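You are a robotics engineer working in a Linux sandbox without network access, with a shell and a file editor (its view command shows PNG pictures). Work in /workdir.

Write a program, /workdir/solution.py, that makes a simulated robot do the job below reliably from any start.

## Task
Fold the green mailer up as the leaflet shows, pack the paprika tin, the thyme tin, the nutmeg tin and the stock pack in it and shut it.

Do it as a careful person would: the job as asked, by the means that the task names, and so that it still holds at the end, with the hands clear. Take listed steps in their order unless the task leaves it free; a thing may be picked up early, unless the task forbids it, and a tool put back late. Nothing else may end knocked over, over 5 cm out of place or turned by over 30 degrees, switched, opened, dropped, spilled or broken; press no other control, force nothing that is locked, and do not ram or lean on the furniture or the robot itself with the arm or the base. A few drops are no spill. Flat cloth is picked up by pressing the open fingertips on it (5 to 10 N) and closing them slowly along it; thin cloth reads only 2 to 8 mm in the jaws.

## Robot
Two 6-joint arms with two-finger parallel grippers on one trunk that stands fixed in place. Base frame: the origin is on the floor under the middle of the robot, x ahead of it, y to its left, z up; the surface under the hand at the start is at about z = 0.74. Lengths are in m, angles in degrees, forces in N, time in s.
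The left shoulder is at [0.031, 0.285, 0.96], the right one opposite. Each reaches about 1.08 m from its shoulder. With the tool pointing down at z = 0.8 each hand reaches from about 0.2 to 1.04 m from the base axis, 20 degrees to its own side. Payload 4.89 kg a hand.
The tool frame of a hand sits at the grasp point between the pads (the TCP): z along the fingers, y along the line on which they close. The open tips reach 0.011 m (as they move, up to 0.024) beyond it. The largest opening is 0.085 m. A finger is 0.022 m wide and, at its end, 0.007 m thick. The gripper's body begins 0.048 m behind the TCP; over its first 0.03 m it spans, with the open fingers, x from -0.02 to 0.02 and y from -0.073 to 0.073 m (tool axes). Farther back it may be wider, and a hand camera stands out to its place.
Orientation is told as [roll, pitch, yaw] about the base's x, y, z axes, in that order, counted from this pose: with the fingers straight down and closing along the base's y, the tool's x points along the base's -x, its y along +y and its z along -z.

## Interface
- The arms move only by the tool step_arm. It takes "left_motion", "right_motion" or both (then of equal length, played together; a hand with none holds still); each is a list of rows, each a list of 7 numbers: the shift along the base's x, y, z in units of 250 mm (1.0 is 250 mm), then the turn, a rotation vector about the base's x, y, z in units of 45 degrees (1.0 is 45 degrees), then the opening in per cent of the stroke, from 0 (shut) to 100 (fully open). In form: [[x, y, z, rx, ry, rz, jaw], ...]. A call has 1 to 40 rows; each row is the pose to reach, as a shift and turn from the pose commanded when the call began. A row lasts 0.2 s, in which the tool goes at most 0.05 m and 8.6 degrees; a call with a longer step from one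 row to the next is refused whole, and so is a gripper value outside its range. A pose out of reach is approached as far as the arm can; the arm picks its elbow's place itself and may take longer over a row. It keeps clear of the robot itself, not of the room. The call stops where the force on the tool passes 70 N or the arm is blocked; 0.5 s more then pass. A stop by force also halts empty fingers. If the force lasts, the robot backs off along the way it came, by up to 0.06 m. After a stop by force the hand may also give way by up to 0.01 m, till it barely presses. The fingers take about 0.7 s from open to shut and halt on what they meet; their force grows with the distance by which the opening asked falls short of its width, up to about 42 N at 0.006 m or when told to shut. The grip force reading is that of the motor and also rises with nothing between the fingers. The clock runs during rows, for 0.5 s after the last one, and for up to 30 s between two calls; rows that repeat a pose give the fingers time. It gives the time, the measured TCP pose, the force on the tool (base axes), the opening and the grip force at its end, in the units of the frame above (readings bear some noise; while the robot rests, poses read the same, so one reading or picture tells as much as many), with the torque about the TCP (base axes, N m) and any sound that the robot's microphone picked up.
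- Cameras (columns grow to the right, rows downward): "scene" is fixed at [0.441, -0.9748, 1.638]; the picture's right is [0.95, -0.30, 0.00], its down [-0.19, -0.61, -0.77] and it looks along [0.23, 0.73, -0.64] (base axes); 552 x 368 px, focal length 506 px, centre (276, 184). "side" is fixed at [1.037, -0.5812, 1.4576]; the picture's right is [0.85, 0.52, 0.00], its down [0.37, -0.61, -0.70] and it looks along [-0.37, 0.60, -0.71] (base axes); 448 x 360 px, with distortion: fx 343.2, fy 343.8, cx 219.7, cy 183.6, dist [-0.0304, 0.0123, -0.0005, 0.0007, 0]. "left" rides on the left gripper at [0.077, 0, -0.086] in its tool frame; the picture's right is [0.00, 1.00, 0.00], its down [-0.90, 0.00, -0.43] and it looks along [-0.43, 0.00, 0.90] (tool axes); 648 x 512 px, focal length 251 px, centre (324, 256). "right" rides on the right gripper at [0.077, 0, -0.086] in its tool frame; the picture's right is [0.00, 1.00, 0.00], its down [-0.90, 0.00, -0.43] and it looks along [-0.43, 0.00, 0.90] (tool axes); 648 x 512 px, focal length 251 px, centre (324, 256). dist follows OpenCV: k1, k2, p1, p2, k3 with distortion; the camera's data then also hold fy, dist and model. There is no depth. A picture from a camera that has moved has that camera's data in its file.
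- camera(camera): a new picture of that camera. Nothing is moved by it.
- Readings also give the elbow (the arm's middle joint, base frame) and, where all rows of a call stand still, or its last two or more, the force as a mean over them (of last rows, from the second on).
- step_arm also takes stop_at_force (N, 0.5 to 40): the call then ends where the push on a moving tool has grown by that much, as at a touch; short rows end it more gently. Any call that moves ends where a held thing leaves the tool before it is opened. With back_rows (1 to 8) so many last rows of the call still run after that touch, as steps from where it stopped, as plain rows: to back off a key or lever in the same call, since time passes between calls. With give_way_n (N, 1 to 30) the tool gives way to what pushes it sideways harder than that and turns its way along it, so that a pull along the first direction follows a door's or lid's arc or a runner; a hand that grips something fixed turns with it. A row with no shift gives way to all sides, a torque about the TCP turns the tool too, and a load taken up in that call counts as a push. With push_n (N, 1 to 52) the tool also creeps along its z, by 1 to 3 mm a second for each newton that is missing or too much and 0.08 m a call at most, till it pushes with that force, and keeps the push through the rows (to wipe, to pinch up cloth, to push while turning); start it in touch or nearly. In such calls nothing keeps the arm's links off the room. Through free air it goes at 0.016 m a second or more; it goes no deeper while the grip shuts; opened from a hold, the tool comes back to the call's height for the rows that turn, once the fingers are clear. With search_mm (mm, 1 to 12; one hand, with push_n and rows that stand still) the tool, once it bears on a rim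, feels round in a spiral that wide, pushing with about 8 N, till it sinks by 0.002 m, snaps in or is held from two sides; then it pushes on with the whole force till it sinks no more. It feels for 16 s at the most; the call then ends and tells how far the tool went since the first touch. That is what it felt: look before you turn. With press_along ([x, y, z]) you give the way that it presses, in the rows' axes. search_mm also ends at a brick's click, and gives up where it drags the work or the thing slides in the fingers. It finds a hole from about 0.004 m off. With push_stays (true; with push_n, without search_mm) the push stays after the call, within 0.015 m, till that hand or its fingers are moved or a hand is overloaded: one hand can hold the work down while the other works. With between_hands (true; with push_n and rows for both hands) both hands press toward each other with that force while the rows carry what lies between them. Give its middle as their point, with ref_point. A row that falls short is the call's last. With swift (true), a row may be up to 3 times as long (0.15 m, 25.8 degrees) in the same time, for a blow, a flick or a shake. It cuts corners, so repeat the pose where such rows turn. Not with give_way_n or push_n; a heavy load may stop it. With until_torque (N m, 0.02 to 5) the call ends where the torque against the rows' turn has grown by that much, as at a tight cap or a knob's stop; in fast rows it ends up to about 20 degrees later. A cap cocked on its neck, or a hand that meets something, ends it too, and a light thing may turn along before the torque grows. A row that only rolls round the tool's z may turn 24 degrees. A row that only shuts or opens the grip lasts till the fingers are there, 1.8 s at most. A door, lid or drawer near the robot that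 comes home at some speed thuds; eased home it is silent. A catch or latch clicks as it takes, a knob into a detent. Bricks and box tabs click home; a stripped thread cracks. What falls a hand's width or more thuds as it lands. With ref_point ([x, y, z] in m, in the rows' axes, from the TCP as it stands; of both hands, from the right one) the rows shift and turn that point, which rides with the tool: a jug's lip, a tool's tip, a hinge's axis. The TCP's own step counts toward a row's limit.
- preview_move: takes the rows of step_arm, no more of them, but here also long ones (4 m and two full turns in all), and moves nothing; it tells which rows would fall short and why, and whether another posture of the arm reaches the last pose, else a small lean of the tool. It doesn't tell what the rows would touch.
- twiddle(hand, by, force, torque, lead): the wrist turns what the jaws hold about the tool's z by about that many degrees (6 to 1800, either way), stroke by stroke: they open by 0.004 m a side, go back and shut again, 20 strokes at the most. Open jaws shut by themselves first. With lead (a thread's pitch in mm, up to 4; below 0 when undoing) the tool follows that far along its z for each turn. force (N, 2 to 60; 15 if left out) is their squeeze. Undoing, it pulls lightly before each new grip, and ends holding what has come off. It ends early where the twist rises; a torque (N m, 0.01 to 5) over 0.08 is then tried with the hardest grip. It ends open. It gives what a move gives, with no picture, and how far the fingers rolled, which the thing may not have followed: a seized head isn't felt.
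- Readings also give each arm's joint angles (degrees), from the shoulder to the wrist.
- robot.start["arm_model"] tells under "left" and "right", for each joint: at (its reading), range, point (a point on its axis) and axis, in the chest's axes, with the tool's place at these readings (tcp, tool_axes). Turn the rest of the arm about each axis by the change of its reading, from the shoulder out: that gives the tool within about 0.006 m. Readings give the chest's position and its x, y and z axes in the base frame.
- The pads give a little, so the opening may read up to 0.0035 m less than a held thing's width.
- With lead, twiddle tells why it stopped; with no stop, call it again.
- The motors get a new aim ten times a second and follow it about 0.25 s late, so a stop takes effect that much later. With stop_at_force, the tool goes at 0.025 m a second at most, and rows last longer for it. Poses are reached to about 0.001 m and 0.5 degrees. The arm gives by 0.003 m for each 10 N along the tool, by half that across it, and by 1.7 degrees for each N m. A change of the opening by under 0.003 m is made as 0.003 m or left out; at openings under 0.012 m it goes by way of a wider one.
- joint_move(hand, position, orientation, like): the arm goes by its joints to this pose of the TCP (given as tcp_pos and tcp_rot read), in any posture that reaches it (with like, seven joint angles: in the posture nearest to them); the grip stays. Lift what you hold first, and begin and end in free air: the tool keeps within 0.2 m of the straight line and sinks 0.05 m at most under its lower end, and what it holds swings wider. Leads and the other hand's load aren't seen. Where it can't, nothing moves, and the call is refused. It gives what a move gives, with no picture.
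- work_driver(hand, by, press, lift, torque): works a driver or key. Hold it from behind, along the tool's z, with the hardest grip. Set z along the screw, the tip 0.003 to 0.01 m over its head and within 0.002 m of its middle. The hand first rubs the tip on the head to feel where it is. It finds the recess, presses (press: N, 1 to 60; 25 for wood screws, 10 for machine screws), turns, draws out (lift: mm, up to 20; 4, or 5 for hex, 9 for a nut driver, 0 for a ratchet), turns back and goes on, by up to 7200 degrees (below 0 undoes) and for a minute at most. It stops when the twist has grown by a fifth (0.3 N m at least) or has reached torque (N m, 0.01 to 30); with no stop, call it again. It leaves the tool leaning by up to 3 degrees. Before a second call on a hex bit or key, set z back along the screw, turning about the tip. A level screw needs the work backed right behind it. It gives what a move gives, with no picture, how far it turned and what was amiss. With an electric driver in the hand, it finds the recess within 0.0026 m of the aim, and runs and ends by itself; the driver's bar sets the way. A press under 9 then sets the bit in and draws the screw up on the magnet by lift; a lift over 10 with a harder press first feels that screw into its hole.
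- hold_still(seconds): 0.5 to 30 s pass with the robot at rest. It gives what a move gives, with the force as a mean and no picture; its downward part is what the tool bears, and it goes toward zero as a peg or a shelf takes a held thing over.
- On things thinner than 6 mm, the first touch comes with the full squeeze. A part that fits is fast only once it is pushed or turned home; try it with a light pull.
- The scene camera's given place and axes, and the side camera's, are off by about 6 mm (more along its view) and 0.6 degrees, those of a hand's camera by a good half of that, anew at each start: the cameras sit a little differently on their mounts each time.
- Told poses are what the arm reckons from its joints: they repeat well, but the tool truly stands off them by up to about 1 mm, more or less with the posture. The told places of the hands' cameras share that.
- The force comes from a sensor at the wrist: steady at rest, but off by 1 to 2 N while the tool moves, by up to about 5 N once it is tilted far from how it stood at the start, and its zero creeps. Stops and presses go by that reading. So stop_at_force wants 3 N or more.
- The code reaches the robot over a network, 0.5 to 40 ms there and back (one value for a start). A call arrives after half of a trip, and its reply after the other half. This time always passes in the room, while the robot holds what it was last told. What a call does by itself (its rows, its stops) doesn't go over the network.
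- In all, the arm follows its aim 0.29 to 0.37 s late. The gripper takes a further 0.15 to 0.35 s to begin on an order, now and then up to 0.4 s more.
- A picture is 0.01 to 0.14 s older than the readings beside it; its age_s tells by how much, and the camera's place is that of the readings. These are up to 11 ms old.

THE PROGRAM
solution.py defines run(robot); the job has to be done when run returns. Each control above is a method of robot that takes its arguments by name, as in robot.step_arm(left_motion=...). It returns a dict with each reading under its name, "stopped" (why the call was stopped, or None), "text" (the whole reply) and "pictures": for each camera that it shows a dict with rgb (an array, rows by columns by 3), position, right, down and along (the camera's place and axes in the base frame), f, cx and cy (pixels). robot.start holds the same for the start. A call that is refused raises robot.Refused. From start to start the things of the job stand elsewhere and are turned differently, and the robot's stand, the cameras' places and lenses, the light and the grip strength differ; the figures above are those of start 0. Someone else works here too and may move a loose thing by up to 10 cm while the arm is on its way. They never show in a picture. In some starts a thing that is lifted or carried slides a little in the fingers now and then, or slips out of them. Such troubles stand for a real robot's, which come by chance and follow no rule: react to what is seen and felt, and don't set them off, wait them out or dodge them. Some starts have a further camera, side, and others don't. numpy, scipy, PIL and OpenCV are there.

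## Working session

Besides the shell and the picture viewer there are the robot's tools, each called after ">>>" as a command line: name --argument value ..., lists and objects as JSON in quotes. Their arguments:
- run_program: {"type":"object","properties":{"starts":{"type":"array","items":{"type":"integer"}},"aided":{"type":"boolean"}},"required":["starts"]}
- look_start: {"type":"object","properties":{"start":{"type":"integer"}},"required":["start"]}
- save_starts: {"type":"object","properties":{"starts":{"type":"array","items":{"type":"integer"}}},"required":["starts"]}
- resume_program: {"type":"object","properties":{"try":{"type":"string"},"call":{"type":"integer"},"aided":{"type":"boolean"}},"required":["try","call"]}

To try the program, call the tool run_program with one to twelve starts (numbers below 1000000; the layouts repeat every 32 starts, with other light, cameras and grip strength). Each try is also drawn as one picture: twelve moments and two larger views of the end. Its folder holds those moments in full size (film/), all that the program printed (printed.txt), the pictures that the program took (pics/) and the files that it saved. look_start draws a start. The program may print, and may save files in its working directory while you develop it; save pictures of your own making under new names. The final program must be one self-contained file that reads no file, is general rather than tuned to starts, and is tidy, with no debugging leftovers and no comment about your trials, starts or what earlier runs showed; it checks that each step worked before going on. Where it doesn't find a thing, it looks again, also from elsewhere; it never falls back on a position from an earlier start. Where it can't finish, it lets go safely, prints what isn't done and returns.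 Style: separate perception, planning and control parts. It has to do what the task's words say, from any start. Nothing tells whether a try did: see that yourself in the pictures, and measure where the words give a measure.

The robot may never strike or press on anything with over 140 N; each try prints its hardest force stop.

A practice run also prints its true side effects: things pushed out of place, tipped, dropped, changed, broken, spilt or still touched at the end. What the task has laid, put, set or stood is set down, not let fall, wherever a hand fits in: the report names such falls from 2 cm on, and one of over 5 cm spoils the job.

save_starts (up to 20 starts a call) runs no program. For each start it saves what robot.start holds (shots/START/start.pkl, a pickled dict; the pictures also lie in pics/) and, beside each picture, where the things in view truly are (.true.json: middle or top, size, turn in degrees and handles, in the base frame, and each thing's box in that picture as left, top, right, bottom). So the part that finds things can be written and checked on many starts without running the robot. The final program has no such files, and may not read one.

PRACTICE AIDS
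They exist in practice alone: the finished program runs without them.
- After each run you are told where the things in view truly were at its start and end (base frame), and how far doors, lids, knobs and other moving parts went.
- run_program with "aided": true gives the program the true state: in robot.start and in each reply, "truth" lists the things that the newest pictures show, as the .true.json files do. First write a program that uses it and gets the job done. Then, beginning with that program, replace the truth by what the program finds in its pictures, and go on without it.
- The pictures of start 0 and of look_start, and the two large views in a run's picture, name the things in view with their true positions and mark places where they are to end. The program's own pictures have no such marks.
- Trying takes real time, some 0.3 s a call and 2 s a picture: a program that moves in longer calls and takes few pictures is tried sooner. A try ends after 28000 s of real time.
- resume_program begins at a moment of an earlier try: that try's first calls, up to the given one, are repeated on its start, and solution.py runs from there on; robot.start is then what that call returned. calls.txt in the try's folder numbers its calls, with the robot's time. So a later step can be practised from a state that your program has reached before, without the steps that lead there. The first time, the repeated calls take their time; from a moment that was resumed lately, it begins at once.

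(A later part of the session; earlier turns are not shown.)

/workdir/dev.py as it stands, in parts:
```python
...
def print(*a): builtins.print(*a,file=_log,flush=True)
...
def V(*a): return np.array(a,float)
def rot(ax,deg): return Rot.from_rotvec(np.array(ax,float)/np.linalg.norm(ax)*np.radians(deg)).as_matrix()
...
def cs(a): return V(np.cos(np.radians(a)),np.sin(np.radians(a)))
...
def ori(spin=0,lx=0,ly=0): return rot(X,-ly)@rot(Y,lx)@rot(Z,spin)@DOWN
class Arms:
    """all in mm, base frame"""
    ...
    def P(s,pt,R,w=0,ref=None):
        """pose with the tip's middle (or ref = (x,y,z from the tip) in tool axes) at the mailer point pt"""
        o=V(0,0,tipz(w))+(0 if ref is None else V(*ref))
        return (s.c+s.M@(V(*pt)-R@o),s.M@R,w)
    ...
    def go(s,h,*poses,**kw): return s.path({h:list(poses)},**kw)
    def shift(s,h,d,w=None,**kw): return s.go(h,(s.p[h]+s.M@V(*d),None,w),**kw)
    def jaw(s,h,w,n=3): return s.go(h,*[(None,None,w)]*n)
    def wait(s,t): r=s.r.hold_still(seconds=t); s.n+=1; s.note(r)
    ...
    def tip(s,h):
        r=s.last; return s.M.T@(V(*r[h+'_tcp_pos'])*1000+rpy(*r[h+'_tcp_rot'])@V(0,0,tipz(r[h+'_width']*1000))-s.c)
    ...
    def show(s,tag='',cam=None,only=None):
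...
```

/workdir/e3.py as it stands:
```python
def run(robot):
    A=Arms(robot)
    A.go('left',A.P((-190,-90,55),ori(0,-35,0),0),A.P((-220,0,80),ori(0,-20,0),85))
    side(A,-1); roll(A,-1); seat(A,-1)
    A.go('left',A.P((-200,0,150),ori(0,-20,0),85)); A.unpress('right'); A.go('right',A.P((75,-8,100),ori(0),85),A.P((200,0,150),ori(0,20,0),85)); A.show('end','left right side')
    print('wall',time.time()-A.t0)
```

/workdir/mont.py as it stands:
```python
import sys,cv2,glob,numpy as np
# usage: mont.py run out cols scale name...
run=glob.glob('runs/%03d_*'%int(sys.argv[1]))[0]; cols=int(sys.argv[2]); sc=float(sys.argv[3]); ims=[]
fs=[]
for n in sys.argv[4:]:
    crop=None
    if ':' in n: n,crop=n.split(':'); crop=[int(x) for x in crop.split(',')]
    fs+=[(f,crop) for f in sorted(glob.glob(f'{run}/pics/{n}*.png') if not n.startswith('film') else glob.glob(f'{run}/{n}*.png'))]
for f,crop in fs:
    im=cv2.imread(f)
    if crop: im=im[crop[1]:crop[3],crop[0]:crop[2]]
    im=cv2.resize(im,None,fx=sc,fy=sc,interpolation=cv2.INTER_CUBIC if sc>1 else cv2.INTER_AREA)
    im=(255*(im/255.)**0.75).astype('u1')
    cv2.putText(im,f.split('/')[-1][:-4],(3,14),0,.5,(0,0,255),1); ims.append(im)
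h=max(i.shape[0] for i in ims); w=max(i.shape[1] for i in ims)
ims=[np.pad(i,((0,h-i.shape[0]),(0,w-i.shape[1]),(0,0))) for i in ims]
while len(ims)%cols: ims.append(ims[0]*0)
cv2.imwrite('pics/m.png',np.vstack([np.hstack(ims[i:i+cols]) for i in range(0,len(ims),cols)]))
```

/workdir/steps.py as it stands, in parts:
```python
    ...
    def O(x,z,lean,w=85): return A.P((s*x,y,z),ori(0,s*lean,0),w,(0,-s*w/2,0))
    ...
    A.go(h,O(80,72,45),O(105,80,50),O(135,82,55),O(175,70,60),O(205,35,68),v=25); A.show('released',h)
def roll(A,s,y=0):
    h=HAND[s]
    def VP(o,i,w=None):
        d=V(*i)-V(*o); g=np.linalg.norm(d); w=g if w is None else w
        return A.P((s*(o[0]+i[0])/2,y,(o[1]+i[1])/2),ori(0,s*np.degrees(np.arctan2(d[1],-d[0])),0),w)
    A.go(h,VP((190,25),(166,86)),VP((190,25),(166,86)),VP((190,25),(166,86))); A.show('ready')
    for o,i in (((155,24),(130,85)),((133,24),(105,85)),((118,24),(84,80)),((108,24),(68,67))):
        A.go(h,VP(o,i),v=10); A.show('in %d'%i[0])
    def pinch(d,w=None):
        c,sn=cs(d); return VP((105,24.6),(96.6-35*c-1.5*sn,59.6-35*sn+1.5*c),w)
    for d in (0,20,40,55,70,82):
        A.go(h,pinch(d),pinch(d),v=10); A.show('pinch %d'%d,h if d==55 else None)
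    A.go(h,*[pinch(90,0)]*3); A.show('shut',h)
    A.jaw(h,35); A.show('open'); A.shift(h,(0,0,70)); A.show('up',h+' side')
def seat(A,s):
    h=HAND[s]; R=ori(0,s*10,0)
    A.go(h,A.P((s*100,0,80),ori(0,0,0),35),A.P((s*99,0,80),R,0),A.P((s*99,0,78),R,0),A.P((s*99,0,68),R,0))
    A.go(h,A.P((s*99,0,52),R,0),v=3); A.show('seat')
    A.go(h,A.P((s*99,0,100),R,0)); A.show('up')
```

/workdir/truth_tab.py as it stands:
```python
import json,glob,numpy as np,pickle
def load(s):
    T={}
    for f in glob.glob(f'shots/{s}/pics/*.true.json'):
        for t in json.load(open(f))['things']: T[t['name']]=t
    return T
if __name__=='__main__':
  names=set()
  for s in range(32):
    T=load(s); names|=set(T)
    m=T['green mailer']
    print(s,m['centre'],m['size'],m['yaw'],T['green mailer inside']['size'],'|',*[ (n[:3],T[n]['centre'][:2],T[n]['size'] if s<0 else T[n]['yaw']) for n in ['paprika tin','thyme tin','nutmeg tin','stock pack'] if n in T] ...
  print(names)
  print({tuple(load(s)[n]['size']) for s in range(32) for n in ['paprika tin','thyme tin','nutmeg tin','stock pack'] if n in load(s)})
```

```bash
cd /workdir && ./lg 200; tail -1 runs/030*/calls.txt; python mont.py 30 3 1.0 '*_left' '*_right' | head
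```

```text
/workdir/runs/030_start30
#3 table t258 l(-194,-0,4) F(-0,-0,-1) w85 r(73,-8,1) F(-0,-5,35) w88 | M(0,0) 0.0 BW=88 FW=88 LBE=90? LFE=90? RBE=90 RFE=90 RIW=99 ROW=90 RWT=81
#4 edge t260 l(-181,0,3) F(-10,-1,0) w86 r(73,-8,1) F(0,-6,35) w88 | M(0,0) 0.0 
#5 curl t262 l(-181,1,43) F(-12,-3,-0) w86 r(73,-8,1) F(1,-5,34) w88 | M(0,0) -0.0 LIW=11 LWT=11
#6 curl t264 l(-136,1,68) F(-4,-0,-1) w85 r(74,-7,1) F(4,-4,35) w88 | M(2,-0) -0.0 LIW=67 LOW=5
#7 E t267 l(-37,0,91) F(-2,-2,0) w86 r(74,-7,1) F(4,-4,35) w88 | M(2,-0) -0.0 LIW=99 LOW=90
#10 released t272 l(-189,1,74) F(-1,-0,-3) w85 r(74,-7,1) F(5,-5,35) w88 | M(2,-0) -0.0 LIW=53 LOW=47 LWT=1
#11 ready t273 l(-178,1,55) F(-2,-0,-4) w65 r(74,-7,1) F(4,-4,34) w88 | M(2,-0) -0.0 
#12 in 130 t275 l(-142,1,55) F(-3,-1,-4) w65 r(74,-7,1) F(4,-4,34) w88 | M(2,-0) -0.0 LIW=57 LOW=53
#13 in 105 t276 l(-119,1,54) F(-2,-1,-3) w68 r(74,-7,1) F(3,-4,35) w88 | M(2,-0) -0.0 LIW=65 LOW=66 LWT=3
#14 in 84 t278 l(-101,0,52) F(-3,-0,-3) w66 r(74,-7,1) F(4,-4,35) w88 | M(2,-0) -0.0 LIW=72 LOW=78 LWT=5
#15 in 68 t279 l(-88,0,46) F(-2,-1,-2) w59 r(74,-7,1) F(4,-4,35) w88 | M(2,-0) -0.0 LIW=85 LOW=88 LWT=7
#16 pinch 0 t281 l(-84,0,42) F(-2,-1,-2) w56 r(74,-7,1) F(3,-4,35) w88 | M(2,-0) -0.0 LIW=90 LOW=90 LWT=9
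#17 pinch 20 t282 l(-84,1,37) F(-1,1,-1) w49 r(74,-7,1) F(4,-4,35) w88 | M(2,-0) -0.0 LIW=105
#18 pinch 40 t284 l(-87,0,32) F(-1,-0,-0) w39 r(74,-7,1) F(4,-4,35) w88 | M(2,-0) -0.0 LIW=122 LOW=88
#20 pinch 55 t285 l(-90,1,28) F(4,-1,-2) w31 r(74,-7,1) F(4,-4,34) w88 | M(1,-0) -0.0 LIW=136
#21 pinch 70 t286 l(-92,0,26) F(7,-0,-2) w23 r(73,-7,1) F(3,-4,34) w88 | M(1,-0) -0.0 LIW=139 LOW=90 LWT=15
#22 pinch 82 t288 l(-95,0,25) F(6,1,-1) w16 r(73,-7,1) F(2,-4,34) w88 | M(1,-0) 0.0 LIW=130 LWT=36
#24 shut t290 l(-99,0,24) F(3,1,0) w10 r(73,-7,1) F(1,-4,34) w88 | M(1,-0) 0.0 LIW=125 LWT=54
#25 open t292 l(-100,1,26) F(0,-1,0) w35 r(73,-7,1) F(1,-3,34) w88 | M(1,-0) 0.0 LIW=119 LWT=40
#28 up t293 l(-101,0,95) F(-0,-1,-2) w35 r(73,-7,1) F(1,-3,34) w88 | M(1,-0) 0.1 LFE=89 LIW=76 LWT=25
#30 seat t297 l(-99,0,60) F(-1,-6,18) w0 r(73,-7,1) F(1,-2,33) w88 | M(1,-0) -0.0 LIW=97 LOW=37 LWT=29
   (left the tool)
#32 up t298 l(-99,-0,100) F(-1,-0,-1) w0 r(73,-7,1) F(1,-3,34) w88 | M(1,-0) 0.1 LIW=76 LWT=25
   (left the tool)
#39 end t303 l(-199,1,149) F(-0,0,-2) w85 r(201,0,150) F(-0,1,-2) w85 | M(1,-0) -0.0 LOW=41
wall 101.22280526161194
189 303.5 s camera
```

```bash
cd /workdir && python - <<'E'
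s=open('steps.py').read()
i=s.index("    z0-=.7"); j=s.index("def roll")
s=s[:i]+'''    z0-=.5
    A.go(h,O(231,z0,4)); A.go(h,O(215,z0,4),v=1.5,stop_at_force=3); A.show('edge')
    x0=s*A.tip(h)[0]+42.5*np.cos(np.radians(4)); print('edge',x0,z0)
    r0=x0-103.3-2.5
    A.go(h,O(103.3+r0,z0,4),*[O(103.3+r0*cs(a)[0],z0+r0*cs(a)[1],l) for a,l in ((1.5,4),(4,4),(7,10),(12,26),(18,45))],v=6,wv=5); A.show('lift')
    def B(p,lean): return A.P((s*p[0],y,p[1]),ori(0,s*lean,0),85,(0,-s*44.5,-5.3))
    def up(a,r): c,sn=cs(a); return V(103.3+r*c+7*sn,1.5+r*sn-7*c)
    def over(a,r=22): c,sn=cs(a); return V(103.3-r*sn+7*c,59.6+r*c+7*sn)
    A.go(h,B(up(25,112),55),B(up(35,100),60),v=10); A.show('ramp')
    A.go(h,*[B(up(a,r),60) for a,r in ((48,90),(62,84),(76,81),(90,80))],v=14); A.show('upright')
    A.go(h,*[B(over(a),l) for a,l in ((20,57),(40,53))],v=6); A.show('over')
    A.go(h,*[B(over(a),l) for a,l in ((60,49),(80,45))],v=6); A.show('over')
    A.go(h,*[B(over(a),l) for a,l in ((95,42),(105,40))],v=6); A.show('over')
    A.wait(2)
    A.go(h,O(85,76,45),O(105,84,50),O(135,82,55),O(175,70,60),O(205,35,68),v=25); A.show('released',h)
'''+s[j:]
open('steps.py','w').write(s)
E
cat dev.py steps.py e3.py > solution.py
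```

```text
(no output)
```

>>> resume_program --try "029_start30" --call 150 --aided true

```text
start 30: the program ran to its end; ended at 310 s after 43 calls; force stops 0; side effects: none; picture: runs/031_start30/film.png
truly, at the start (base frame, m): green mailer middle [0.737, 0.07, 0.741], turned -87.0 degrees; paprika tin middle [0.69, 0.374, 0.75], turned 116.0 degrees; green mailer inside top [0.741, 0.071, 0.743], turned -87.0 degrees; thyme tin middle [0.881, 0.312, 0.75], turned -131.0 degrees; nutmeg tin middle [0.9, -0.347, 0.75], turned 127.0 degrees; stock pack middle [0.641, -0.396, 0.749], turned -160.0 degrees; green mailer left front ear middle [0.643, 0.191, 0.741], turned to -0.0 degrees (shut 90.0, open 0.0); green mailer left wall top middle [0.727, 0.235, 0.741], turned to 0.0 degrees (shut 90.0, open 0.0); green mailer left inner wall middle [0.725, 0.267, 0.741], turned to 0.0 degrees (shut 90.0, open 0.0); green mailer left outer wall middle [0.729, 0.203, 0.741], turned to -0.0 degrees (shut 90.0, open 0.0); green mailer left back ear middle [0.816, 0.201, 0.741], turned to 0.0 degrees (shut 90.0, open 0.0); green mailer front wall middle [0.65, 0.065, 0.741], turned to 0.0 degrees (shut 90.0, open 0.0); green mailer back wall middle [0.825, 0.076, 0.741], turned to -0.0 degrees (shut 90.0, open 0.0); green mailer left lid wing middle [0.906, 0.194, 0.741], turned to 0.0 degrees (shut 90.0, open 0.0); green mailer lid middle [0.911, 0.081, 0.741], turned to -0.0 degrees (shut 90.0, open 0.0); green mailer right front ear middle [0.658, -0.061, 0.741], turned to -0.0 degrees (shut 90.0, open 0.0)
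truly, at the end (base frame, m): green mailer middle [0.624, 0.009, 0.741], turned -88.0 degrees; paprika tin middle [0.69, 0.374, 0.75], turned 116.0 degrees; green mailer inside top [0.628, 0.009, 0.743], turned -88.0 degrees; thyme tin middle [0.881, 0.312, 0.75], turned -131.0 degrees; nutmeg tin middle [0.9, -0.347, 0.75], turned 127.0 degrees; stock pack middle [0.641, -0.396, 0.749], turned -160.0 degrees; green mailer right lid wing middle [0.69, -0.102, 0.858], turned to -0.3 degrees (shut 90.0, open 0.0); green mailer left lid wing middle [0.682, 0.124, 0.858], turned to 0.0 degrees (shut 90.0, open 0.0); green mailer left inner wall middle [0.62, 0.137, 0.804], turned to 75.5 degrees (shut 90.0, open 0.0); green mailer left wall top middle [0.619, 0.158, 0.783], turned to 24.4 degrees (shut 90.0, open 0.0); green mailer right wall top middle [0.628, -0.091, 0.8], turned to 80.5 degrees (shut 90.0, open 0.0); green mailer left outer wall middle [0.62, 0.134, 0.761], turned to 40.9 degrees (shut 90.0, open 0.0); green mailer right outer wall middle [0.628, -0.094, 0.771], turned to 89.6 degrees (shut 90.0, open 0.0); green mailer right inner wall middle [0.628, -0.087, 0.772], turned to 98.7 degrees (shut 90.0, open 0.0); green mailer left back ear middle [0.655, 0.111, 0.77], turned to 87.6 degrees (shut 90.0, open 0.0); green mailer right back ear middle [0.662, -0.09, 0.77], turned to 89.5 degrees (shut 90.0, open 0.0)
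truly, parts that move: green mailer left front ear turns from 90 (shut) to 0 (open) degrees: -0 at the start, -0 to 90.5 on the way, 88.3 at the end; green mailer left wall top turns from 90 (shut) to 0 (open) degrees: 0 at the start, 0 to 52.5 on the way, 24.4 at the end; green mailer left inner wall turns from 90 (shut) to 0 (open) degrees: 0 at the start, 0 to 135.2 on the way, 75.5 at the end; green mailer left outer wall turns from 90 (shut) to 0 (open) degrees: -0 at the start, -0 to 90.6 on the way, 40.9 at the end; green mailer left back ear turns from 90 (shut) to 0 (open) degrees: 0 at the start, 0 to 90.1 on the way, 87.6 at the end; green mailer front wall turns from 90 (shut) to 0 (open) degrees: 0 at the start, 0 to 88.2 on the way, 88.2 at the end; green mailer back wall turns from 90 (shut) to 0 (open) degrees: -0 at the start, -0 to 88.1 on the way, 88.1 at the end; green mailer left lid wing turns from 90 (shut) to 0 (open) degrees: 0 at the start, 0 to 0 on the way, 0 at the end
```

```bash
cd /workdir && ./lg 200; tail -1 runs/031*/calls.txt
```

```text
/workdir/runs/031_start30
#3 table t258 l(-194,0,4) F(0,-0,-1) w85 r(72,-8,1) F(-0,-5,35) w88 | M(0,0) 0.0 BW=88 FW=88 LBE=90? LFE=90? RBE=90 RFE=90 RIW=99 ROW=90 RWT=81
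#5 edge t261 l(-181,0,3) F(0,-1,-0) w85 r(72,-7,1) F(-0,-5,35) w88 | M(0,0) 0.0 
edge 223.4137472830718 0.506963976478938
#6 lift t264 l(-186,0,68) F(-4,0,-3) w85 r(72,-7,1) F(0,-5,35) w88 | M(0,0) 0.0 LIW=8 LOW=9 LWT=9
#7 ramp t266 l(-163,0,90) F(-5,-0,-4) w85 r(72,-7,1) F(-1,-5,35) w88 | M(0,0) -0.0 LIW=37 LWT=19
#8 upright t268 l(-83,-0,118) F(-4,0,-2) w85 r(72,-7,1) F(-1,-5,35) w88 | M(0,0) -0.1 LIW=70 LWT=24
#9 over t269 l(-64,0,114) F(-3,-0,-1) w85 r(73,-7,1) F(-0,-5,34) w88 | M(0,0) -0.1 LIW=72
#10 over t271 l(-48,-0,99) F(-2,0,-1) w86 r(73,-7,1) F(-0,-6,35) w88 | M(0,0) -0.1 LIW=86
#11 over t272 l(-43,0,86) F(-2,-0,0) w86 r(73,-7,1) F(-1,-5,35) w88 | M(0,0) -0.1 LIW=99 LWT=22
#14 released t277 l(-189,-0,75) F(-2,-1,-4) w85 r(73,-7,1) F(0,-6,35) w88 | M(0,0) 0.1 LIW=54 LOW=38 LWT=10
#15 ready t278 l(-178,-0,56) F(-2,-1,-4) w65 r(73,-7,1) F(-0,-5,35) w88 | M(0,0) 0.1 
#16 in 130 t280 l(-142,0,55) F(-3,-0,-3) w65 r(73,-7,1) F(-0,-5,34) w88 | M(0,0) 0.2 LIW=63 LOW=44
#17 in 105 t281 l(-119,-0,55) F(-3,-1,-4) w68 r(73,-7,1) F(-1,-5,35) w88 | M(0,0) 0.2 LIW=70 LOW=56 LWT=13
#18 in 84 t283 l(-101,-0,52) F(-2,-1,-3) w66 r(73,-7,1) F(-1,-5,34) w88 | M(0,0) 0.2 LIW=76 LOW=67 LWT=14
#19 in 68 t284 l(-89,0,46) F(-3,-1,-4) w59 r(73,-7,1) F(0,-5,35) w88 | M(0,0) 0.2 LIW=85 LOW=76 LWT=16
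#20 pinch 0 t286 l(-84,0,43) F(-4,1,-4) w57 r(73,-7,1) F(0,-5,35) w88 | M(0,0) 0.2 LOW=86
#21 pinch 20 t288 l(-84,-0,37) F(-1,-1,-1) w49 r(73,-7,1) F(-0,-5,35) w88 | M(0,0) 0.2 LIW=95 LOW=90 LWT=19
#22 pinch 40 t289 l(-87,-0,32) F(-0,-1,0) w39 r(73,-7,1) F(-0,-5,35) w88 | M(0,0) 0.2 LIW=111
#24 pinch 55 t290 l(-90,0,29) F(-1,2,-1) w30 r(73,-7,1) F(0,-5,35) w88 | M(0,0) 0.2 LIW=125 LOW=88
   (left the tool)
#26 pinch 70 t292 l(-94,0,26) F(2,-2,0) w22 r(73,-7,1) F(-1,-5,34) w88 | M(0,0) 0.2 LIW=135 LOW=90 LWT=21
#27 pinch 82 t294 l(-96,0,25) F(5,-1,0) w17 r(73,-7,1) F(-0,-5,35) w88 | M(0,0) 0.2 LIW=131 LWT=35
#29 shut t296 l(-99,-0,25) F(3,-0,-1) w10 r(73,-7,1) F(-1,-5,35) w88 | M(0,0) 0.2 LIW=125 LWT=52
#30 open t298 l(-100,0,26) F(2,-1,-1) w36 r(73,-7,1) F(-1,-5,35) w88 | M(0,0) 0.2 LIW=118 LWT=39
#33 up t299 l(-100,-1,96) F(0,-0,-1) w36 r(72,-7,1) F(-0,-4,34) w88 | M(0,0) 0.1 LFE=89 LIW=76 LWT=24
#35 seat t302 l(-99,-0,60) F(-0,-6,18) w0 r(73,-7,1) F(-1,-4,34) w88 | M(0,0) 0.2 LIW=97 LOW=37 LWT=28
#36 up t303 l(-99,-0,100) F(0,-0,-2) w0 r(73,-7,1) F(-0,-4,35) w88 | M(0,0) 0.1 LIW=76 LWT=24
   (left the tool)
#43 end t309 l(-199,0,150) F(-1,-1,-2) w85 r(200,-0,150) F(0,0,-2) w85 | M(1,-1) 0.0 LBE=88 LOW=41
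wall 110.62338209152222
193 309.6 s camera
```

```bash
cd /workdir && python - <<'E'
s=open('steps.py').read()
i=s.index("    r0=x0-103.3-2.5"); j=s.index("def seat")
s=s[:i]+'''    x0-=3.2
    A.go(h,*[O(x0+x,z0+z,l) for x,z,l in ((0,0,4),(0,3,4),(-.4,7,4),(-1.5,13,8),(-3,17,18),(-6.5,20.5,30))],v=6,wv=5); A.show('curl')
    A.go(h,O(204,28,35),O(190,40,35),O(176,50,35),v=10); A.show('curl',h)
    A.go(h,O(160,62,37),O(145,75,40),O(118,87,43),O(88,88,45),O(68,81,45),v=14); A.show('E',h)
    A.wait(2)
    A.go(h,O(88,90,45),O(118,89,50),O(150,82,55),O(180,68,60),O(210,35,66),v=25); A.show('released',h)
def roll(A,s,y=0):
    h=HAND[s]
    def VP(o,i,w=None):
        d=V(*i)-V(*o); g=np.linalg.norm(d); w=g if w is None else w
        return A.P((s*(o[0]+i[0])/2,y,(o[1]+i[1])/2),ori(0,s*np.degrees(np.arctan2(d[1],-d[0])),0),w)
    A.go(h,*[VP((200,22),(181,63))]*4); A.show('ready')
    for o,i in (((163,21),(143,63)),((138,23),(115,73)),((115,24),(87,74))):
        A.go(h,VP(o,i),v=10); A.show('in %d'%i[0])
    def pinch(d,w=None,dz=0):
        c,sn=cs(d); r=np.interp(d,[0,90],[21,44]); th=np.interp(d,[0,90],[50,80]); k=V(103.3-6.7*cs(th)[1],59.6+6.7*cs(th)[0])
        return VP((105,np.interp(d,[0,90],[24,16.8])+dz),(k[0]-r*c-1.5*sn,k[1]-r*sn+1.5*c+dz),w)
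    for d in (0,20,40,55,70,82):
        A.go(h,pinch(d),pinch(d),v=10); A.show('pinch %d'%d)
    A.go(h,*[pinch(90,8)]*3); A.show('shut')
    A.go(h,pinch(90,8,-7),v=2); A.show('down')
    A.jaw(h,35); A.show('open'); A.shift(h,(0,0,70)); A.show('up',h)
'''+s[j:]
open('steps.py','w').write(s)
E
cat dev.py steps.py e3.py > solution.py
```

```text
(no output)
```

>>> resume_program --try "029_start30" --call 150 --aided true

```text
start 30: the program ran to its end; ended at 307 s after 40 calls; force stops 0; side effects: none; picture: runs/032_start30/film.png
truly, at the start (base frame, m): green mailer middle [0.737, 0.07, 0.741], turned -87.0 degrees; paprika tin middle [0.69, 0.374, 0.75], turned 116.0 degrees; green mailer inside top [0.741, 0.071, 0.743], turned -87.0 degrees; thyme tin middle [0.881, 0.312, 0.75], turned -131.0 degrees; nutmeg tin middle [0.9, -0.347, 0.75], turned 127.0 degrees; stock pack middle [0.641, -0.396, 0.749], turned -160.0 degrees; green mailer left front ear middle [0.643, 0.191, 0.741], turned to -0.0 degrees (shut 90.0, open 0.0); green mailer left wall top middle [0.727, 0.235, 0.741], turned to 0.0 degrees (shut 90.0, open 0.0); green mailer left inner wall middle [0.725, 0.267, 0.741], turned to 0.0 degrees (shut 90.0, open 0.0); green mailer left outer wall middle [0.729, 0.203, 0.741], turned to -0.0 degrees (shut 90.0, open 0.0); green mailer left back ear middle [0.816, 0.201, 0.741], turned to 0.0 degrees (shut 90.0, open 0.0); green mailer front wall middle [0.65, 0.065, 0.741], turned to 0.0 degrees (shut 90.0, open 0.0); green mailer back wall middle [0.825, 0.076, 0.741], turned to -0.0 degrees (shut 90.0, open 0.0); green mailer left lid wing middle [0.906, 0.194, 0.741], turned to 0.0 degrees (shut 90.0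, open 0.0); green mailer lid middle [0.911, 0.081, 0.741], turned to -0.0 degrees (shut 90.0, open 0.0); green mailer right front ear middle [0.658, -0.061, 0.741], turned to -0.0 degrees (shut 90.0, open 0.0)
truly, at the end (base frame, m): green mailer middle [0.625, 0.008, 0.741], turned -88.0 degrees; paprika tin middle [0.69, 0.374, 0.75], turned 116.0 degrees; green mailer inside top [0.629, 0.008, 0.743], turned -88.0 degrees; thyme tin middle [0.881, 0.312, 0.75], turned -131.0 degrees; nutmeg tin middle [0.9, -0.347, 0.75], turned 127.0 degrees; stock pack middle [0.641, -0.396, 0.749], turned -160.0 degrees; green mailer right lid wing middle [0.691, -0.103, 0.858], turned to -0.3 degrees (shut 90.0, open 0.0); green mailer left lid wing middle [0.683, 0.124, 0.858], turned to 0.0 degrees (shut 90.0, open 0.0); green mailer left wall top middle [0.62, 0.15, 0.789], turned to 31.0 degrees (shut 90.0, open 0.0); green mailer left inner wall middle [0.621, 0.125, 0.804], turned to 74.2 degrees (shut 90.0, open 0.0); green mailer right wall top middle [0.628, -0.092, 0.8], turned to 80.5 degrees (shut 90.0, open 0.0); green mailer left outer wall middle [0.621, 0.131, 0.764], turned to 49.3 degrees (shut 90.0, open 0.0); green mailer right outer wall middle [0.628, -0.095, 0.771], turned to 89.6 degrees (shut 90.0, open 0.0); green mailer right inner wall middle [0.628, -0.088, 0.772], turned to 98.7 degrees (shut 90.0, open 0.0); green mailer right back ear middle [0.662, -0.091, 0.77], turned to 89.5 degrees (shut 90.0, open 0.0); green mailer right front ear middle [0.594, -0.093, 0.77], turned to 89.5 degrees (shut 90.0, open 0.0)
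truly, parts that move: green mailer left front ear turns from 90 (shut) to 0 (open) degrees: -0 at the start, -0 to 90.4 on the way, 88.2 at the end; green mailer left wall top turns from 90 (shut) to 0 (open) degrees: 0 at the start, 0 to 58.7 on the way, 31 at the end; green mailer left inner wall turns from 90 (shut) to 0 (open) degrees: 0 at the start, 0 to 138.1 on the way, 74.2 at the end; green mailer left outer wall turns from 90 (shut) to 0 (open) degrees: -0 at the start, -0 to 90.6 on the way, 49.3 at the end; green mailer left back ear turns from 90 (shut) to 0 (open) degrees: 0 at the start, 0 to 90.2 on the way, 87.2 at the end; green mailer front wall turns from 90 (shut) to 0 (open) degrees: 0 at the start, 0 to 88.2 on the way, 88.2 at the end; green mailer back wall turns from 90 (shut) to 0 (open) degrees: -0 at the start, -0 to 88.1 on the way, 88.1 at the end; green mailer left lid wing turns from 90 (shut) to 0 (open) degrees: 0 at the start, 0 to 0 on the way, 0 at the end
```

```bash
cd /workdir && ./lg 200 | sed 's/r(7[0-9],-[0-9],[0-9]) F([^)]*) w88//'; tail -1 runs/032*/calls.txt
```

```text
/workdir/runs/032_start30
#3 table t258 l(-194,0,4) F(0,-0,-1) w85  | M(0,0) 0.0 BW=88 FW=88 LBE=90? LFE=90? RBE=90 RFE=90 RIW=99 ROW=90 RWT=81
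#5 edge t261 l(-181,0,4) F(1,-1,0) w85  | M(0,0) 0.0 
edge 223.43810528091373 0.3030483151768757
#6 curl t264 l(-181,1,43) F(-12,-1,-0) w86  | M(0,0) -0.0 LIW=11 LWT=11
#8 curl t266 l(-141,-0,75) F(-4,-0,-2) w85  | M(2,-0) 0.0 LIW=59 LOW=6
#10 E t269 l(-38,-0,111) F(-2,0,-1) w86  | M(2,-0) 0.1 LIW=68
#13 released t274 l(-193,0,73) F(-2,-0,-4) w85  | M(2,-0) 0.0 LIW=37 LOW=44 LWT=1
#14 ready t275 l(-190,-0,42) F(-2,-1,-4) w45  | M(2,-0) 0.0 
#15 in 143 t277 l(-152,-0,42) F(-3,-1,-3) w45  | M(2,-0) 0.0 LOW=54
#16 in 115 t278 l(-127,-0,48) F(-3,0,-4) w55  | M(2,-0) 0.0 LOW=75
#17 in 87 t279 l(-102,1,50) F(-4,-1,-3) w58  | M(2,-0) 0.0 LIW=50 LOW=90 LWT=8
#18 pinch 0 t281 l(-90,0,46) F(-2,1,-0) w51  | M(2,-0) 0.0 LIW=76 LWT=13
#19 pinch 20 t282 l(-89,-0,40) F(-3,-1,-1) w47  | M(2,-0) -0.0 LIW=97
#20 pinch 40 t283 l(-89,0,33) F(-0,0,-1) w40  | M(2,-0) -0.0 LIW=119 LOW=88 LWT=11
#21 pinch 55 t284 l(-90,0,27) F(0,-2,-1) w33  | M(2,-0) -0.0 LIW=134
#22 pinch 70 t286 l(-92,0,24) F(3,-2,3) w24  | M(2,-0) -0.0 LIW=138 LOW=90 LWT=17
   (left the tool)
#24 pinch 82 t288 l(-96,0,21) F(4,-1,4) w16  | M(2,-0) -0.0 LIW=128 LWT=42
#25 shut t290 l(-98,0,19) F(7,1,4) w9  | M(2,-0) -0.0 LIW=122 LWT=57
   (left the tool)
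#27 down t293 l(-99,0,12) F(6,-1,1) w9  | M(2,-0) -0.0 
#28 open t296 l(-99,1,13) F(2,-0,-1) w36  | M(2,-0) -0.0 LIW=117 LWT=46
#30 up t297 l(-101,-0,81) F(1,-0,-2) w35  | M(1,-0) -0.0 LFE=89 LIW=74 LOW=52 LWT=31
#32 seat t300 l(-99,-0,60) F(-1,-6,15) w0  | M(1,-0) -0.0 LIW=88 LOW=50 LWT=34
#33 up t301 l(-100,-0,100) F(0,-1,-2) w0  | M(1,-0) 0.1 LBE=87 LIW=74 LWT=31
   (left the tool)
#40 end t307 l(-201,0,150) F(-2,-1,-2) w85 r(200,-0,150) F(-0,-0,-2) w85 | M(2,-0) -0.0 
wall 105.6170585155487
190 306.7 s camera
```

```bash
cd /workdir
cat ortho_all.py; cat geo.py; python - <<'E'
import pickle,numpy as np
am=pickle.load(open('shots/0/start.pkl','rb'))['arm_model']
for k,v in am['right'].items(): print(k,v)
for s in range(32):
    st=pickle.load(open(f'shots/{s}/start.pkl','rb')); print(s,st['left_tcp_pos'],st['right_tcp_pos'],st['chest position'],list(st['pictures']))
E
```

```text
import pickle,cv2,numpy as np,sys
def proj(c,P):
    d=P-np.array(c['position']); z=d@np.array(c['along']); return c['cx']+c['f']*(d@np.array(c['right']))/z, c['cy']+c.get('fy',c['f'])*(d@np.array(c['down']))/z, z
ims=[]
for s in range(32):
    st=pickle.load(open(f'shots/{s}/start.pkl','rb')); c=st['pictures']['scene']
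    xs=np.arange(1.25,0.35,-.004); ys=np.arange(.6,-.6,-.004); X,Y=np.meshgrid(xs,ys,indexing='ij')
    u,v,z=proj(c,np.stack([X,Y,X*0+.74],-1)); im=cv2.remap(np.ascontiguousarray(c['rgb'][...,::-1]),u.astype('f4'),v.astype('f4'),cv2.INTER_LINEAR)
    for x in(.5,.6,.9,1.0): r=int((1.25-x)/.004); im[r,::4]=(0,0,255)
    cv2.putText(im,str(s),(3,14),0,.5,(0,255,255),1); ims.append(im)
ims+=[ims[0]*0]*3
cv2.imwrite('pics/m.png',np.vstack([np.hstack(ims[i:i+5]) for i in range(0,35,5)]))
from truth_tab import *
import collections
acc=collections.defaultdict(list)
for s in range(32):
    T=load(s); m=T['green mailer']; c=np.array(m['centre'])
    # refine yaw through pivots
    a=np.radians(m['yaw']); 
    P=[(n,np.array(t['centre'])-c) for n,t in T.items() if n in('green mailer tuck flap','green mailer lid','green mailer front wall','green mailer back wall')]
    if P:
        v=sum(p*(-1 if 'front' in n else 1)*np.linalg.norm(p) for n,p in P); a=np.arctan2(v[1],v[0])-np.pi/2
    R=np.array([[np.cos(a),-np.sin(a),0],[np.sin(a),np.cos(a),0],[0,0,1]])
    for n,t in T.items():
        if 'mailer ' in n and 'pivot' in t:
            acc[n,'centre'].append(R.T@(t['centre']-c)); acc[n,'pivot'].append(R.T@(t['pivot']-c)); acc[n,'axis'].append(R.T@t['axis']/1000)
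            if 'handles' in t: acc[n,'handle'].append(R.T@(t['handles'][0]-c))
        if n=='green mailer inside': acc[n,'top'].append(R.T@(t['top']-c))
for k in sorted(acc): print(k,len(acc[k]),np.round(np.mean(acc[k],0)*1000,1),np.round(np.std(acc[k],0)*1000,1))
at [1.68, 0.36, 0.0, 101.2, 101.57, 89.99, 1.68]
range [[-170.0, 170.0], [-95.0, 112.0], [0.0, 0.0], [2.0, 164.0], [-66.0, 273.0], [-170.0, 170.0], [-175.0, 175.0]]
point [[0.06, -0.42, 0.0], [0.056, -0.2821, 0.0], [0.056, -0.2821, 0.0], [0.0625, -0.4129, 0.425], [0.4463, -0.4017, 0.3464], [0.4426, -0.2748, 0.3464], [0.5426, -0.2718, 0.2464]]
axis [[0.0, 0.0, 1.0], [-0.0292, 0.9996, 0.0], [0.0, 0.0, 0.0], [-0.0292, 0.9996, 0.0], [0.0292, -0.9996, 0.0], [-0.9996, -0.0292, -0.0002], [0.0002, 0.0002, -1.0]]
slides [False, False, False, False, False, False, False]
tcp [0.5426, -0.2718, 0.1044]
tool_axes [[-1.0, 0.0, -0.0002], [0.0, 1.0, 0.0002], [0.0002, 0.0002, -1.0]]
0 [0.5303, 0.181, 1.0025] [0.5425, -0.2717, 1.0643] [-0.0001, -0.0001, 0.9598] ['scene', 'right', 'left', 'side']
1 [0.607, 0.2104, 1.0515] [0.6616, -0.2716, 1.0045] [0.0002, 0.0, 0.9601] ['scene', 'right', 'left', 'side']
2 [0.5695, 0.3106, 1.0116] [0.6804, -0.3075, 1.0048] [-0.0001, 0.0001, 0.9601] ['scene', 'right', 'left', 'side']
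3 [0.56, 0.2929, 1.0007] [0.5783, -0.1718, 1.0058] [0.0, 0.0, 0.9598] ['scene', 'right', 'left', 'side']
4 [0.5081, 0.3188, 1.0051] [0.7074, -0.1927, 0.9734] [0.0001, 0.0, 0.96] ['scene', 'right', 'left', 'side']
5 [0.567, 0.1975, 1.0752] [0.5123, -0.227, 1.0531] [-0.0001, -0.0002, 0.96] ['scene', 'right', 'left', 'side']
6 [0.6888, 0.3116, 1.0508] [0.5375, -0.32, 1.0249] [-0.0002, 0.0001, 0.9601] ['scene', 'right', 'left', 'side']
7 [0.5196, 0.2103, 1.0677] [0.6692, -0.3175, 1.037] [-0.0, -0.0001, 0.9601] ['scene', 'right', 'left', 'side']
8 [0.687, 0.3647, 1.0543] [0.5403, -0.148, 1.0818] [0.0, -0.0001, 0.9601] ['scene', 'right', 'left', 'side']
9 [0.5697, 0.337, 0.9753] [0.532, -0.1758, 1.013] [-0.0002, -0.0001, 0.9599] ['scene', 'right', 'left', 'side']
10 [0.5874, 0.193, 1.0172] [0.7085, -0.3725, 1.0308] [0.0001, -0.0, 0.96] ['scene', 'right', 'left', 'side']
11 [0.7184, 0.2733, 0.9795] [0.6323, -0.277, 1.0551] [-0.0, -0.0001, 0.96] ['scene', 'right', 'left', 'side']
12 [0.5769, 0.49, 0.9738] [0.5577, -0.0549, 1.0416] [0.0, -0.0, 0.96] ['scene', 'right', 'left', 'side']
13 [0.5447, 0.1342, 1.0656] [0.5123, -0.2271, 1.0699] [-0.0, 0.0, 0.96] ['scene', 'right', 'left', 'side']
14 [0.6756, 0.2862, 0.9839] [0.6654, -0.2299, 1.0368] [0.0001, -0.0001, 0.9599] ['scene', 'right', 'left', 'side']
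15 [0.5287, 0.1883, 1.064] [0.6618, -0.4046, 1.0643] [0.0, 0.0001, 0.9601] ['scene', 'right', 'left', 'side']
16 [0.5268, 0.1904, 1.0038] [0.5163, -0.2188, 0.9735] [-0.0, -0.0001, 0.9599] ['scene', 'right', 'left', 'side']
17 [0.6614, 0.2612, 1.0309] [0.6034, -0.2674, 1.0402] [0.0, 0.0, 0.9598] ['scene', 'right', 'left', 'side']
18 [0.6198, 0.1363, 0.973] [0.5517, -0.3362, 0.9752] [0.0, -0.0001, 0.9601] ['scene', 'right', 'left', 'side']
19 [0.5957, 0.3238, 1.0815] [0.638, -0.2689, 0.9986] [-0.0, -0.0, 0.9599] ['scene', 'right', 'left', 'side']
20 [0.5097, 0.2341, 1.0814] [0.5889, -0.1423, 1.0569] [-0.0, -0.0002, 0.9601] ['scene', 'right', 'left', 'side']
21 [0.6531, 0.3189, 1.0396] [0.5555, -0.2357, 0.9816] [0.0001, 0.0001, 0.9599] ['scene', 'right', 'left', 'side']
22 [0.5037, 0.3903, 1.019] [0.634, -0.0696, 0.9903] [0.0, 0.0, 0.9601] ['scene', 'right', 'left', 'side']
23 [0.4938, 0.3327, 1.0332] [0.5441, -0.1342, 1.0712] [-0.0001, -0.0, 0.9599] ['scene', 'right', 'left', 'side']
24 [0.5334, 0.2618, 1.0814] [0.7172, -0.3546, 1.0147] [-0.0001, 0.0001, 0.9599] ['scene', 'right', 'left', 'side']
25 [0.676, 0.3795, 0.9977] [0.5469, -0.1225, 0.9808] [0.0001, -0.0001, 0.96] ['scene', 'right', 'left', 'side']
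26 [0.5333, 0.1724, 1.0062] [0.4924, -0.2676, 1.0589] [0.0001, -0.0001, 0.9599] ['scene', 'right', 'left', 'side']
27 [0.5966, 0.138, 0.9829] [0.7002, -0.3575, 0.9749] [-0.0001, 0.0001, 0.9601] ['scene', 'right', 'left', 'side']
28 [0.6818, 0.2334, 1.039] [0.6153, -0.3397, 1.0292] [0.0, 0.0, 0.96] ['scene', 'right', 'left', 'side']
29 [0.6613, 0.3079, 1.0182] [0.5427, -0.2513, 1.0156] [0.0002, 0.0001, 0.96] ['scene', 'right', 'left', 'side']
30 [0.6639, 0.2322, 0.9752] [0.5353, -0.1657, 1.0797] [0.0001, 0.0001, 0.96] ['scene', 'right', 'left', 'side']
31 [0.5418, 0.1429, 1.0343] [0.6958, -0.353, 1.0594] [-0.0002, 0.0001, 0.96] ['scene', 'right', 'left', 'side']
```

```bash
cd /workdir && python ortho_all.py
```

```text
(no output)
```

View /workdir/pics/m.png

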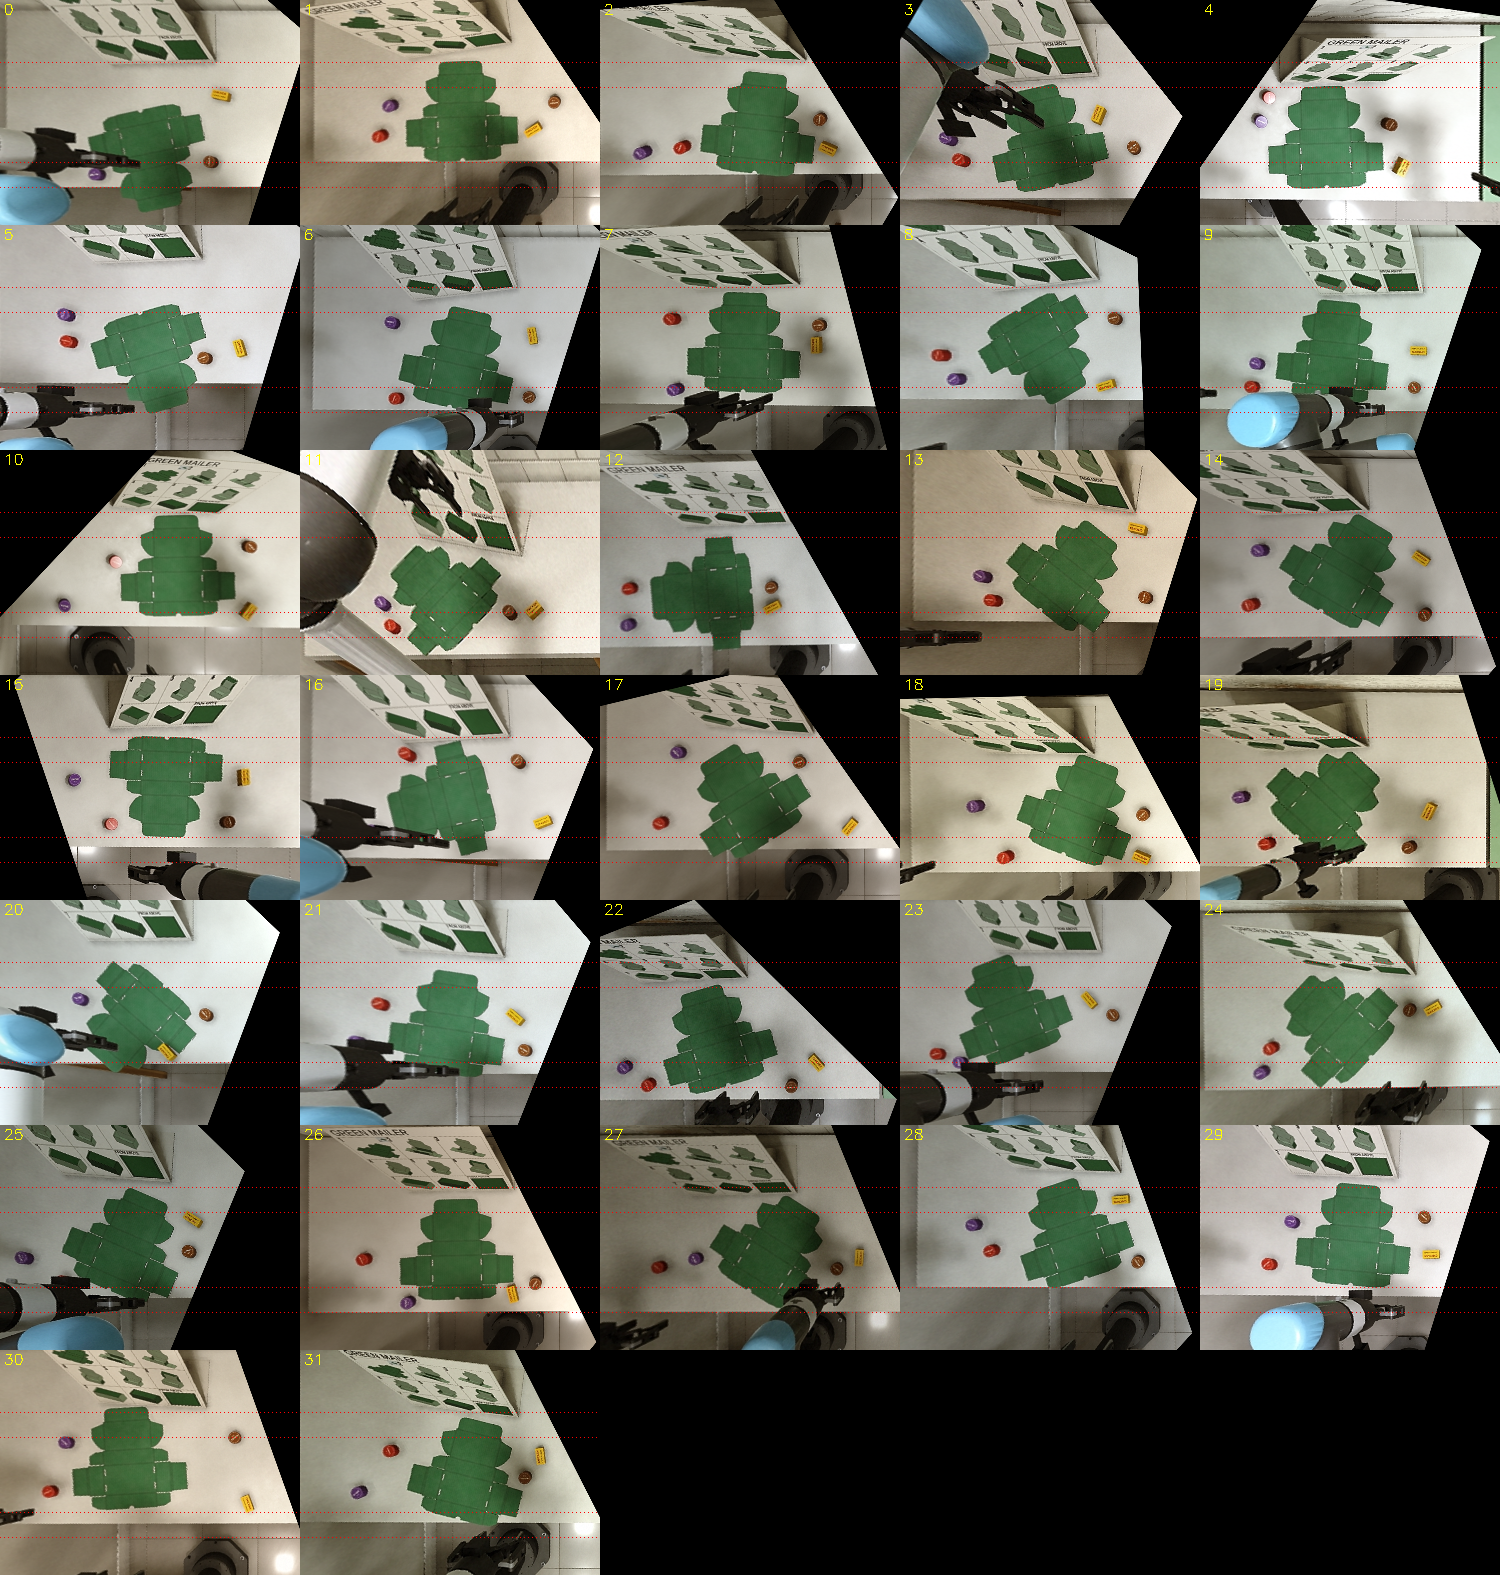

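```bash
cd /workdir && cat > e3.py <<'E'
def run(robot):
    A=Arms(robot); A.c=V(445+33,0,740); A.a=-90; A.M=rot(Z,-90)
    def pv(h,*poses):
        rows=[[float(x) for x in(*((p-A.p[h])/250),*(Rot.from_matrix(R@A.R[h].T).as_rotvec(degrees=True)/45),w/.85)] for p,R,w in poses]
        try: r=robot.preview_move(**{h+'_motion':rows}); return r['text'].replace('\n',' ')[:260]
        except robot.Refused as e: return 'REF '+str(e)[:200]
    for pt in ((55,-150,-25),(55,-104,-20),(150,-50,-15)):
        for sp,lx,ly in ((90,20,-45),(90,35,-35),(45,35,-35),(0,35,-35),(90,45,-25),(90,0,-60),(0,45,-45),(-45,45,-45),(45,45,-45)):
            print(pt,sp,lx,ly,pv('right',A.P((pt[0]+50,pt[1],200),ori(sp,lx/2,ly/2)),A.P(pt,ori(sp,lx,ly))))
E
cat dev.py steps.py e3.py > solution.py
```

```text
(no output)
```

>>> run_program --starts '[4]' --aided true

```text
start 4: the program ran to its end; ended at 0 s after 27 calls; force stops 0; side effects: none; picture: runs/033_start4/film.png
truly, at the start (base frame, m): green mailer middle [0.627, 0.096, 0.741], turned -88.0 degrees; paprika tin middle [0.867, 0.326, 0.75], turned 2.0 degrees; green mailer inside top [0.631, 0.096, 0.743], turned -88.0 degrees; thyme tin middle [0.773, 0.357, 0.75], turned -110.0 degrees; nutmeg tin middle [0.766, -0.143, 0.75], turned -32.0 degrees; stock pack middle [0.601, -0.192, 0.749], turned 155.0 degrees; green mailer right inner wall middle [0.635, -0.1, 0.741], turned to 0.0 degrees (shut 90.0, open 0.0); green mailer right wall top middle [0.634, -0.069, 0.741], turned to 0.0 degrees (shut 90.0, open 0.0); green mailer left front ear middle [0.534, 0.218, 0.741], turned to -0.0 degrees (shut 90.0, open 0.0); green mailer right back ear middle [0.719, -0.026, 0.741], turned to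 0.0 degrees (shut 90.0, open 0.0); green mailer left inner wall middle [0.618, 0.293, 0.741], turned to 0.0 degrees (shut 90.0, open 0.0); green mailer right outer wall middle [0.632, -0.036, 0.741], turned to -0.0 degrees (shut 90.0, open 0.0); green mailer left wall top middle [0.619, 0.261, 0.741], turned to 0.0 degrees (shut 90.0, open 0.0); green mailer left outer wall middle [0.621, 0.228, 0.741], turned to -0.0 degrees (shut 90.0, open 0.0); green mailer right lid wing middle [0.807, -0.01, 0.741], turned to 0.0 degrees (shut 90.0, open 0.0); green mailer right front ear middle [0.545, -0.034, 0.741], turned to -0.0 degrees (shut 90.0, open 0.0)
truly, at the end (base frame, m): green mailer middle [0.627, 0.096, 0.741], turned -88.0 degrees; paprika tin middle [0.867, 0.326, 0.75], turned 2.0 degrees; green mailer inside top [0.631, 0.096, 0.743], turned -88.0 degrees; thyme tin middle [0.773, 0.357, 0.75], turned -110.0 degrees; nutmeg tin middle [0.766, -0.143, 0.75], turned -32.0 degrees; stock pack middle [0.601, -0.192, 0.749], turned 155.0 degrees; green mailer right inner wall middle [0.635, -0.1, 0.741], turned to 0.0 degrees (shut 90.0, open 0.0); green mailer right wall top middle [0.634, -0.069, 0.741], turned to 0.0 degrees (shut 90.0, open 0.0); green mailer left front ear middle [0.534, 0.218, 0.741], turned to -0.0 degrees (shut 90.0, open 0.0); green mailer right back ear middle [0.719, -0.026, 0.741], turned to 0.0 degrees (shut 90.0, open 0.0); green mailer left inner wall middle [0.618, 0.293, 0.741], turned to 0.0 degrees (shut 90.0, open 0.0); green mailer right outer wall middle [0.632, -0.036, 0.741], turned to -0.0 degrees (shut 90.0, open 0.0); green mailer left wall top middle [0.619, 0.261, 0.741], turned to 0.0 degrees (shut 90.0, open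 0.0); green mailer left outer wall middle [0.621, 0.228, 0.741], turned to -0.0 degrees (shut 90.0, open 0.0); green mailer right lid wing middle [0.807, -0.01, 0.741], turned to 0.0 degrees (shut 90.0, open 0.0); green mailer right front ear middle [0.545, -0.034, 0.741], turned to -0.0 degrees (shut 90.0, open 0.0)
truly, parts that move: green mailer right inner wall turns from 90 (shut) to 0 (open) degrees: 0 at the start, 0 to 0 on the way, 0 at the end; green mailer right wall top turns from 90 (shut) to 0 (open) degrees: 0 at the start, 0 to 0 on the way, 0 at the end; green mailer left front ear turns from 90 (shut) to 0 (open) degrees: -0 at the start, -0 to -0 on the way, -0 at the end; green mailer right back ear turns from 90 (shut) to 0 (open) degrees: 0 at the start, 0 to 0 on the way, 0 at the end; green mailer left inner wall turns from 90 (shut) to 0 (open) degrees: 0 at the start, 0 to 0 on the way, 0 at the end; green mailer right outer wall turns from 90 (shut) to 0 (open) degrees: -0 at the start, -0 to -0 on the way, -0 at the end; green mailer left wall top turns from 90 (shut) to 0 (open) degrees: 0 at the start, 0 to 0 on the way, 0 at the end; green mailer left outer wall turns from 90 (shut) to 0 (open) degrees: -0 at the start, -0 to -0 on the way, -0 at the end
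```

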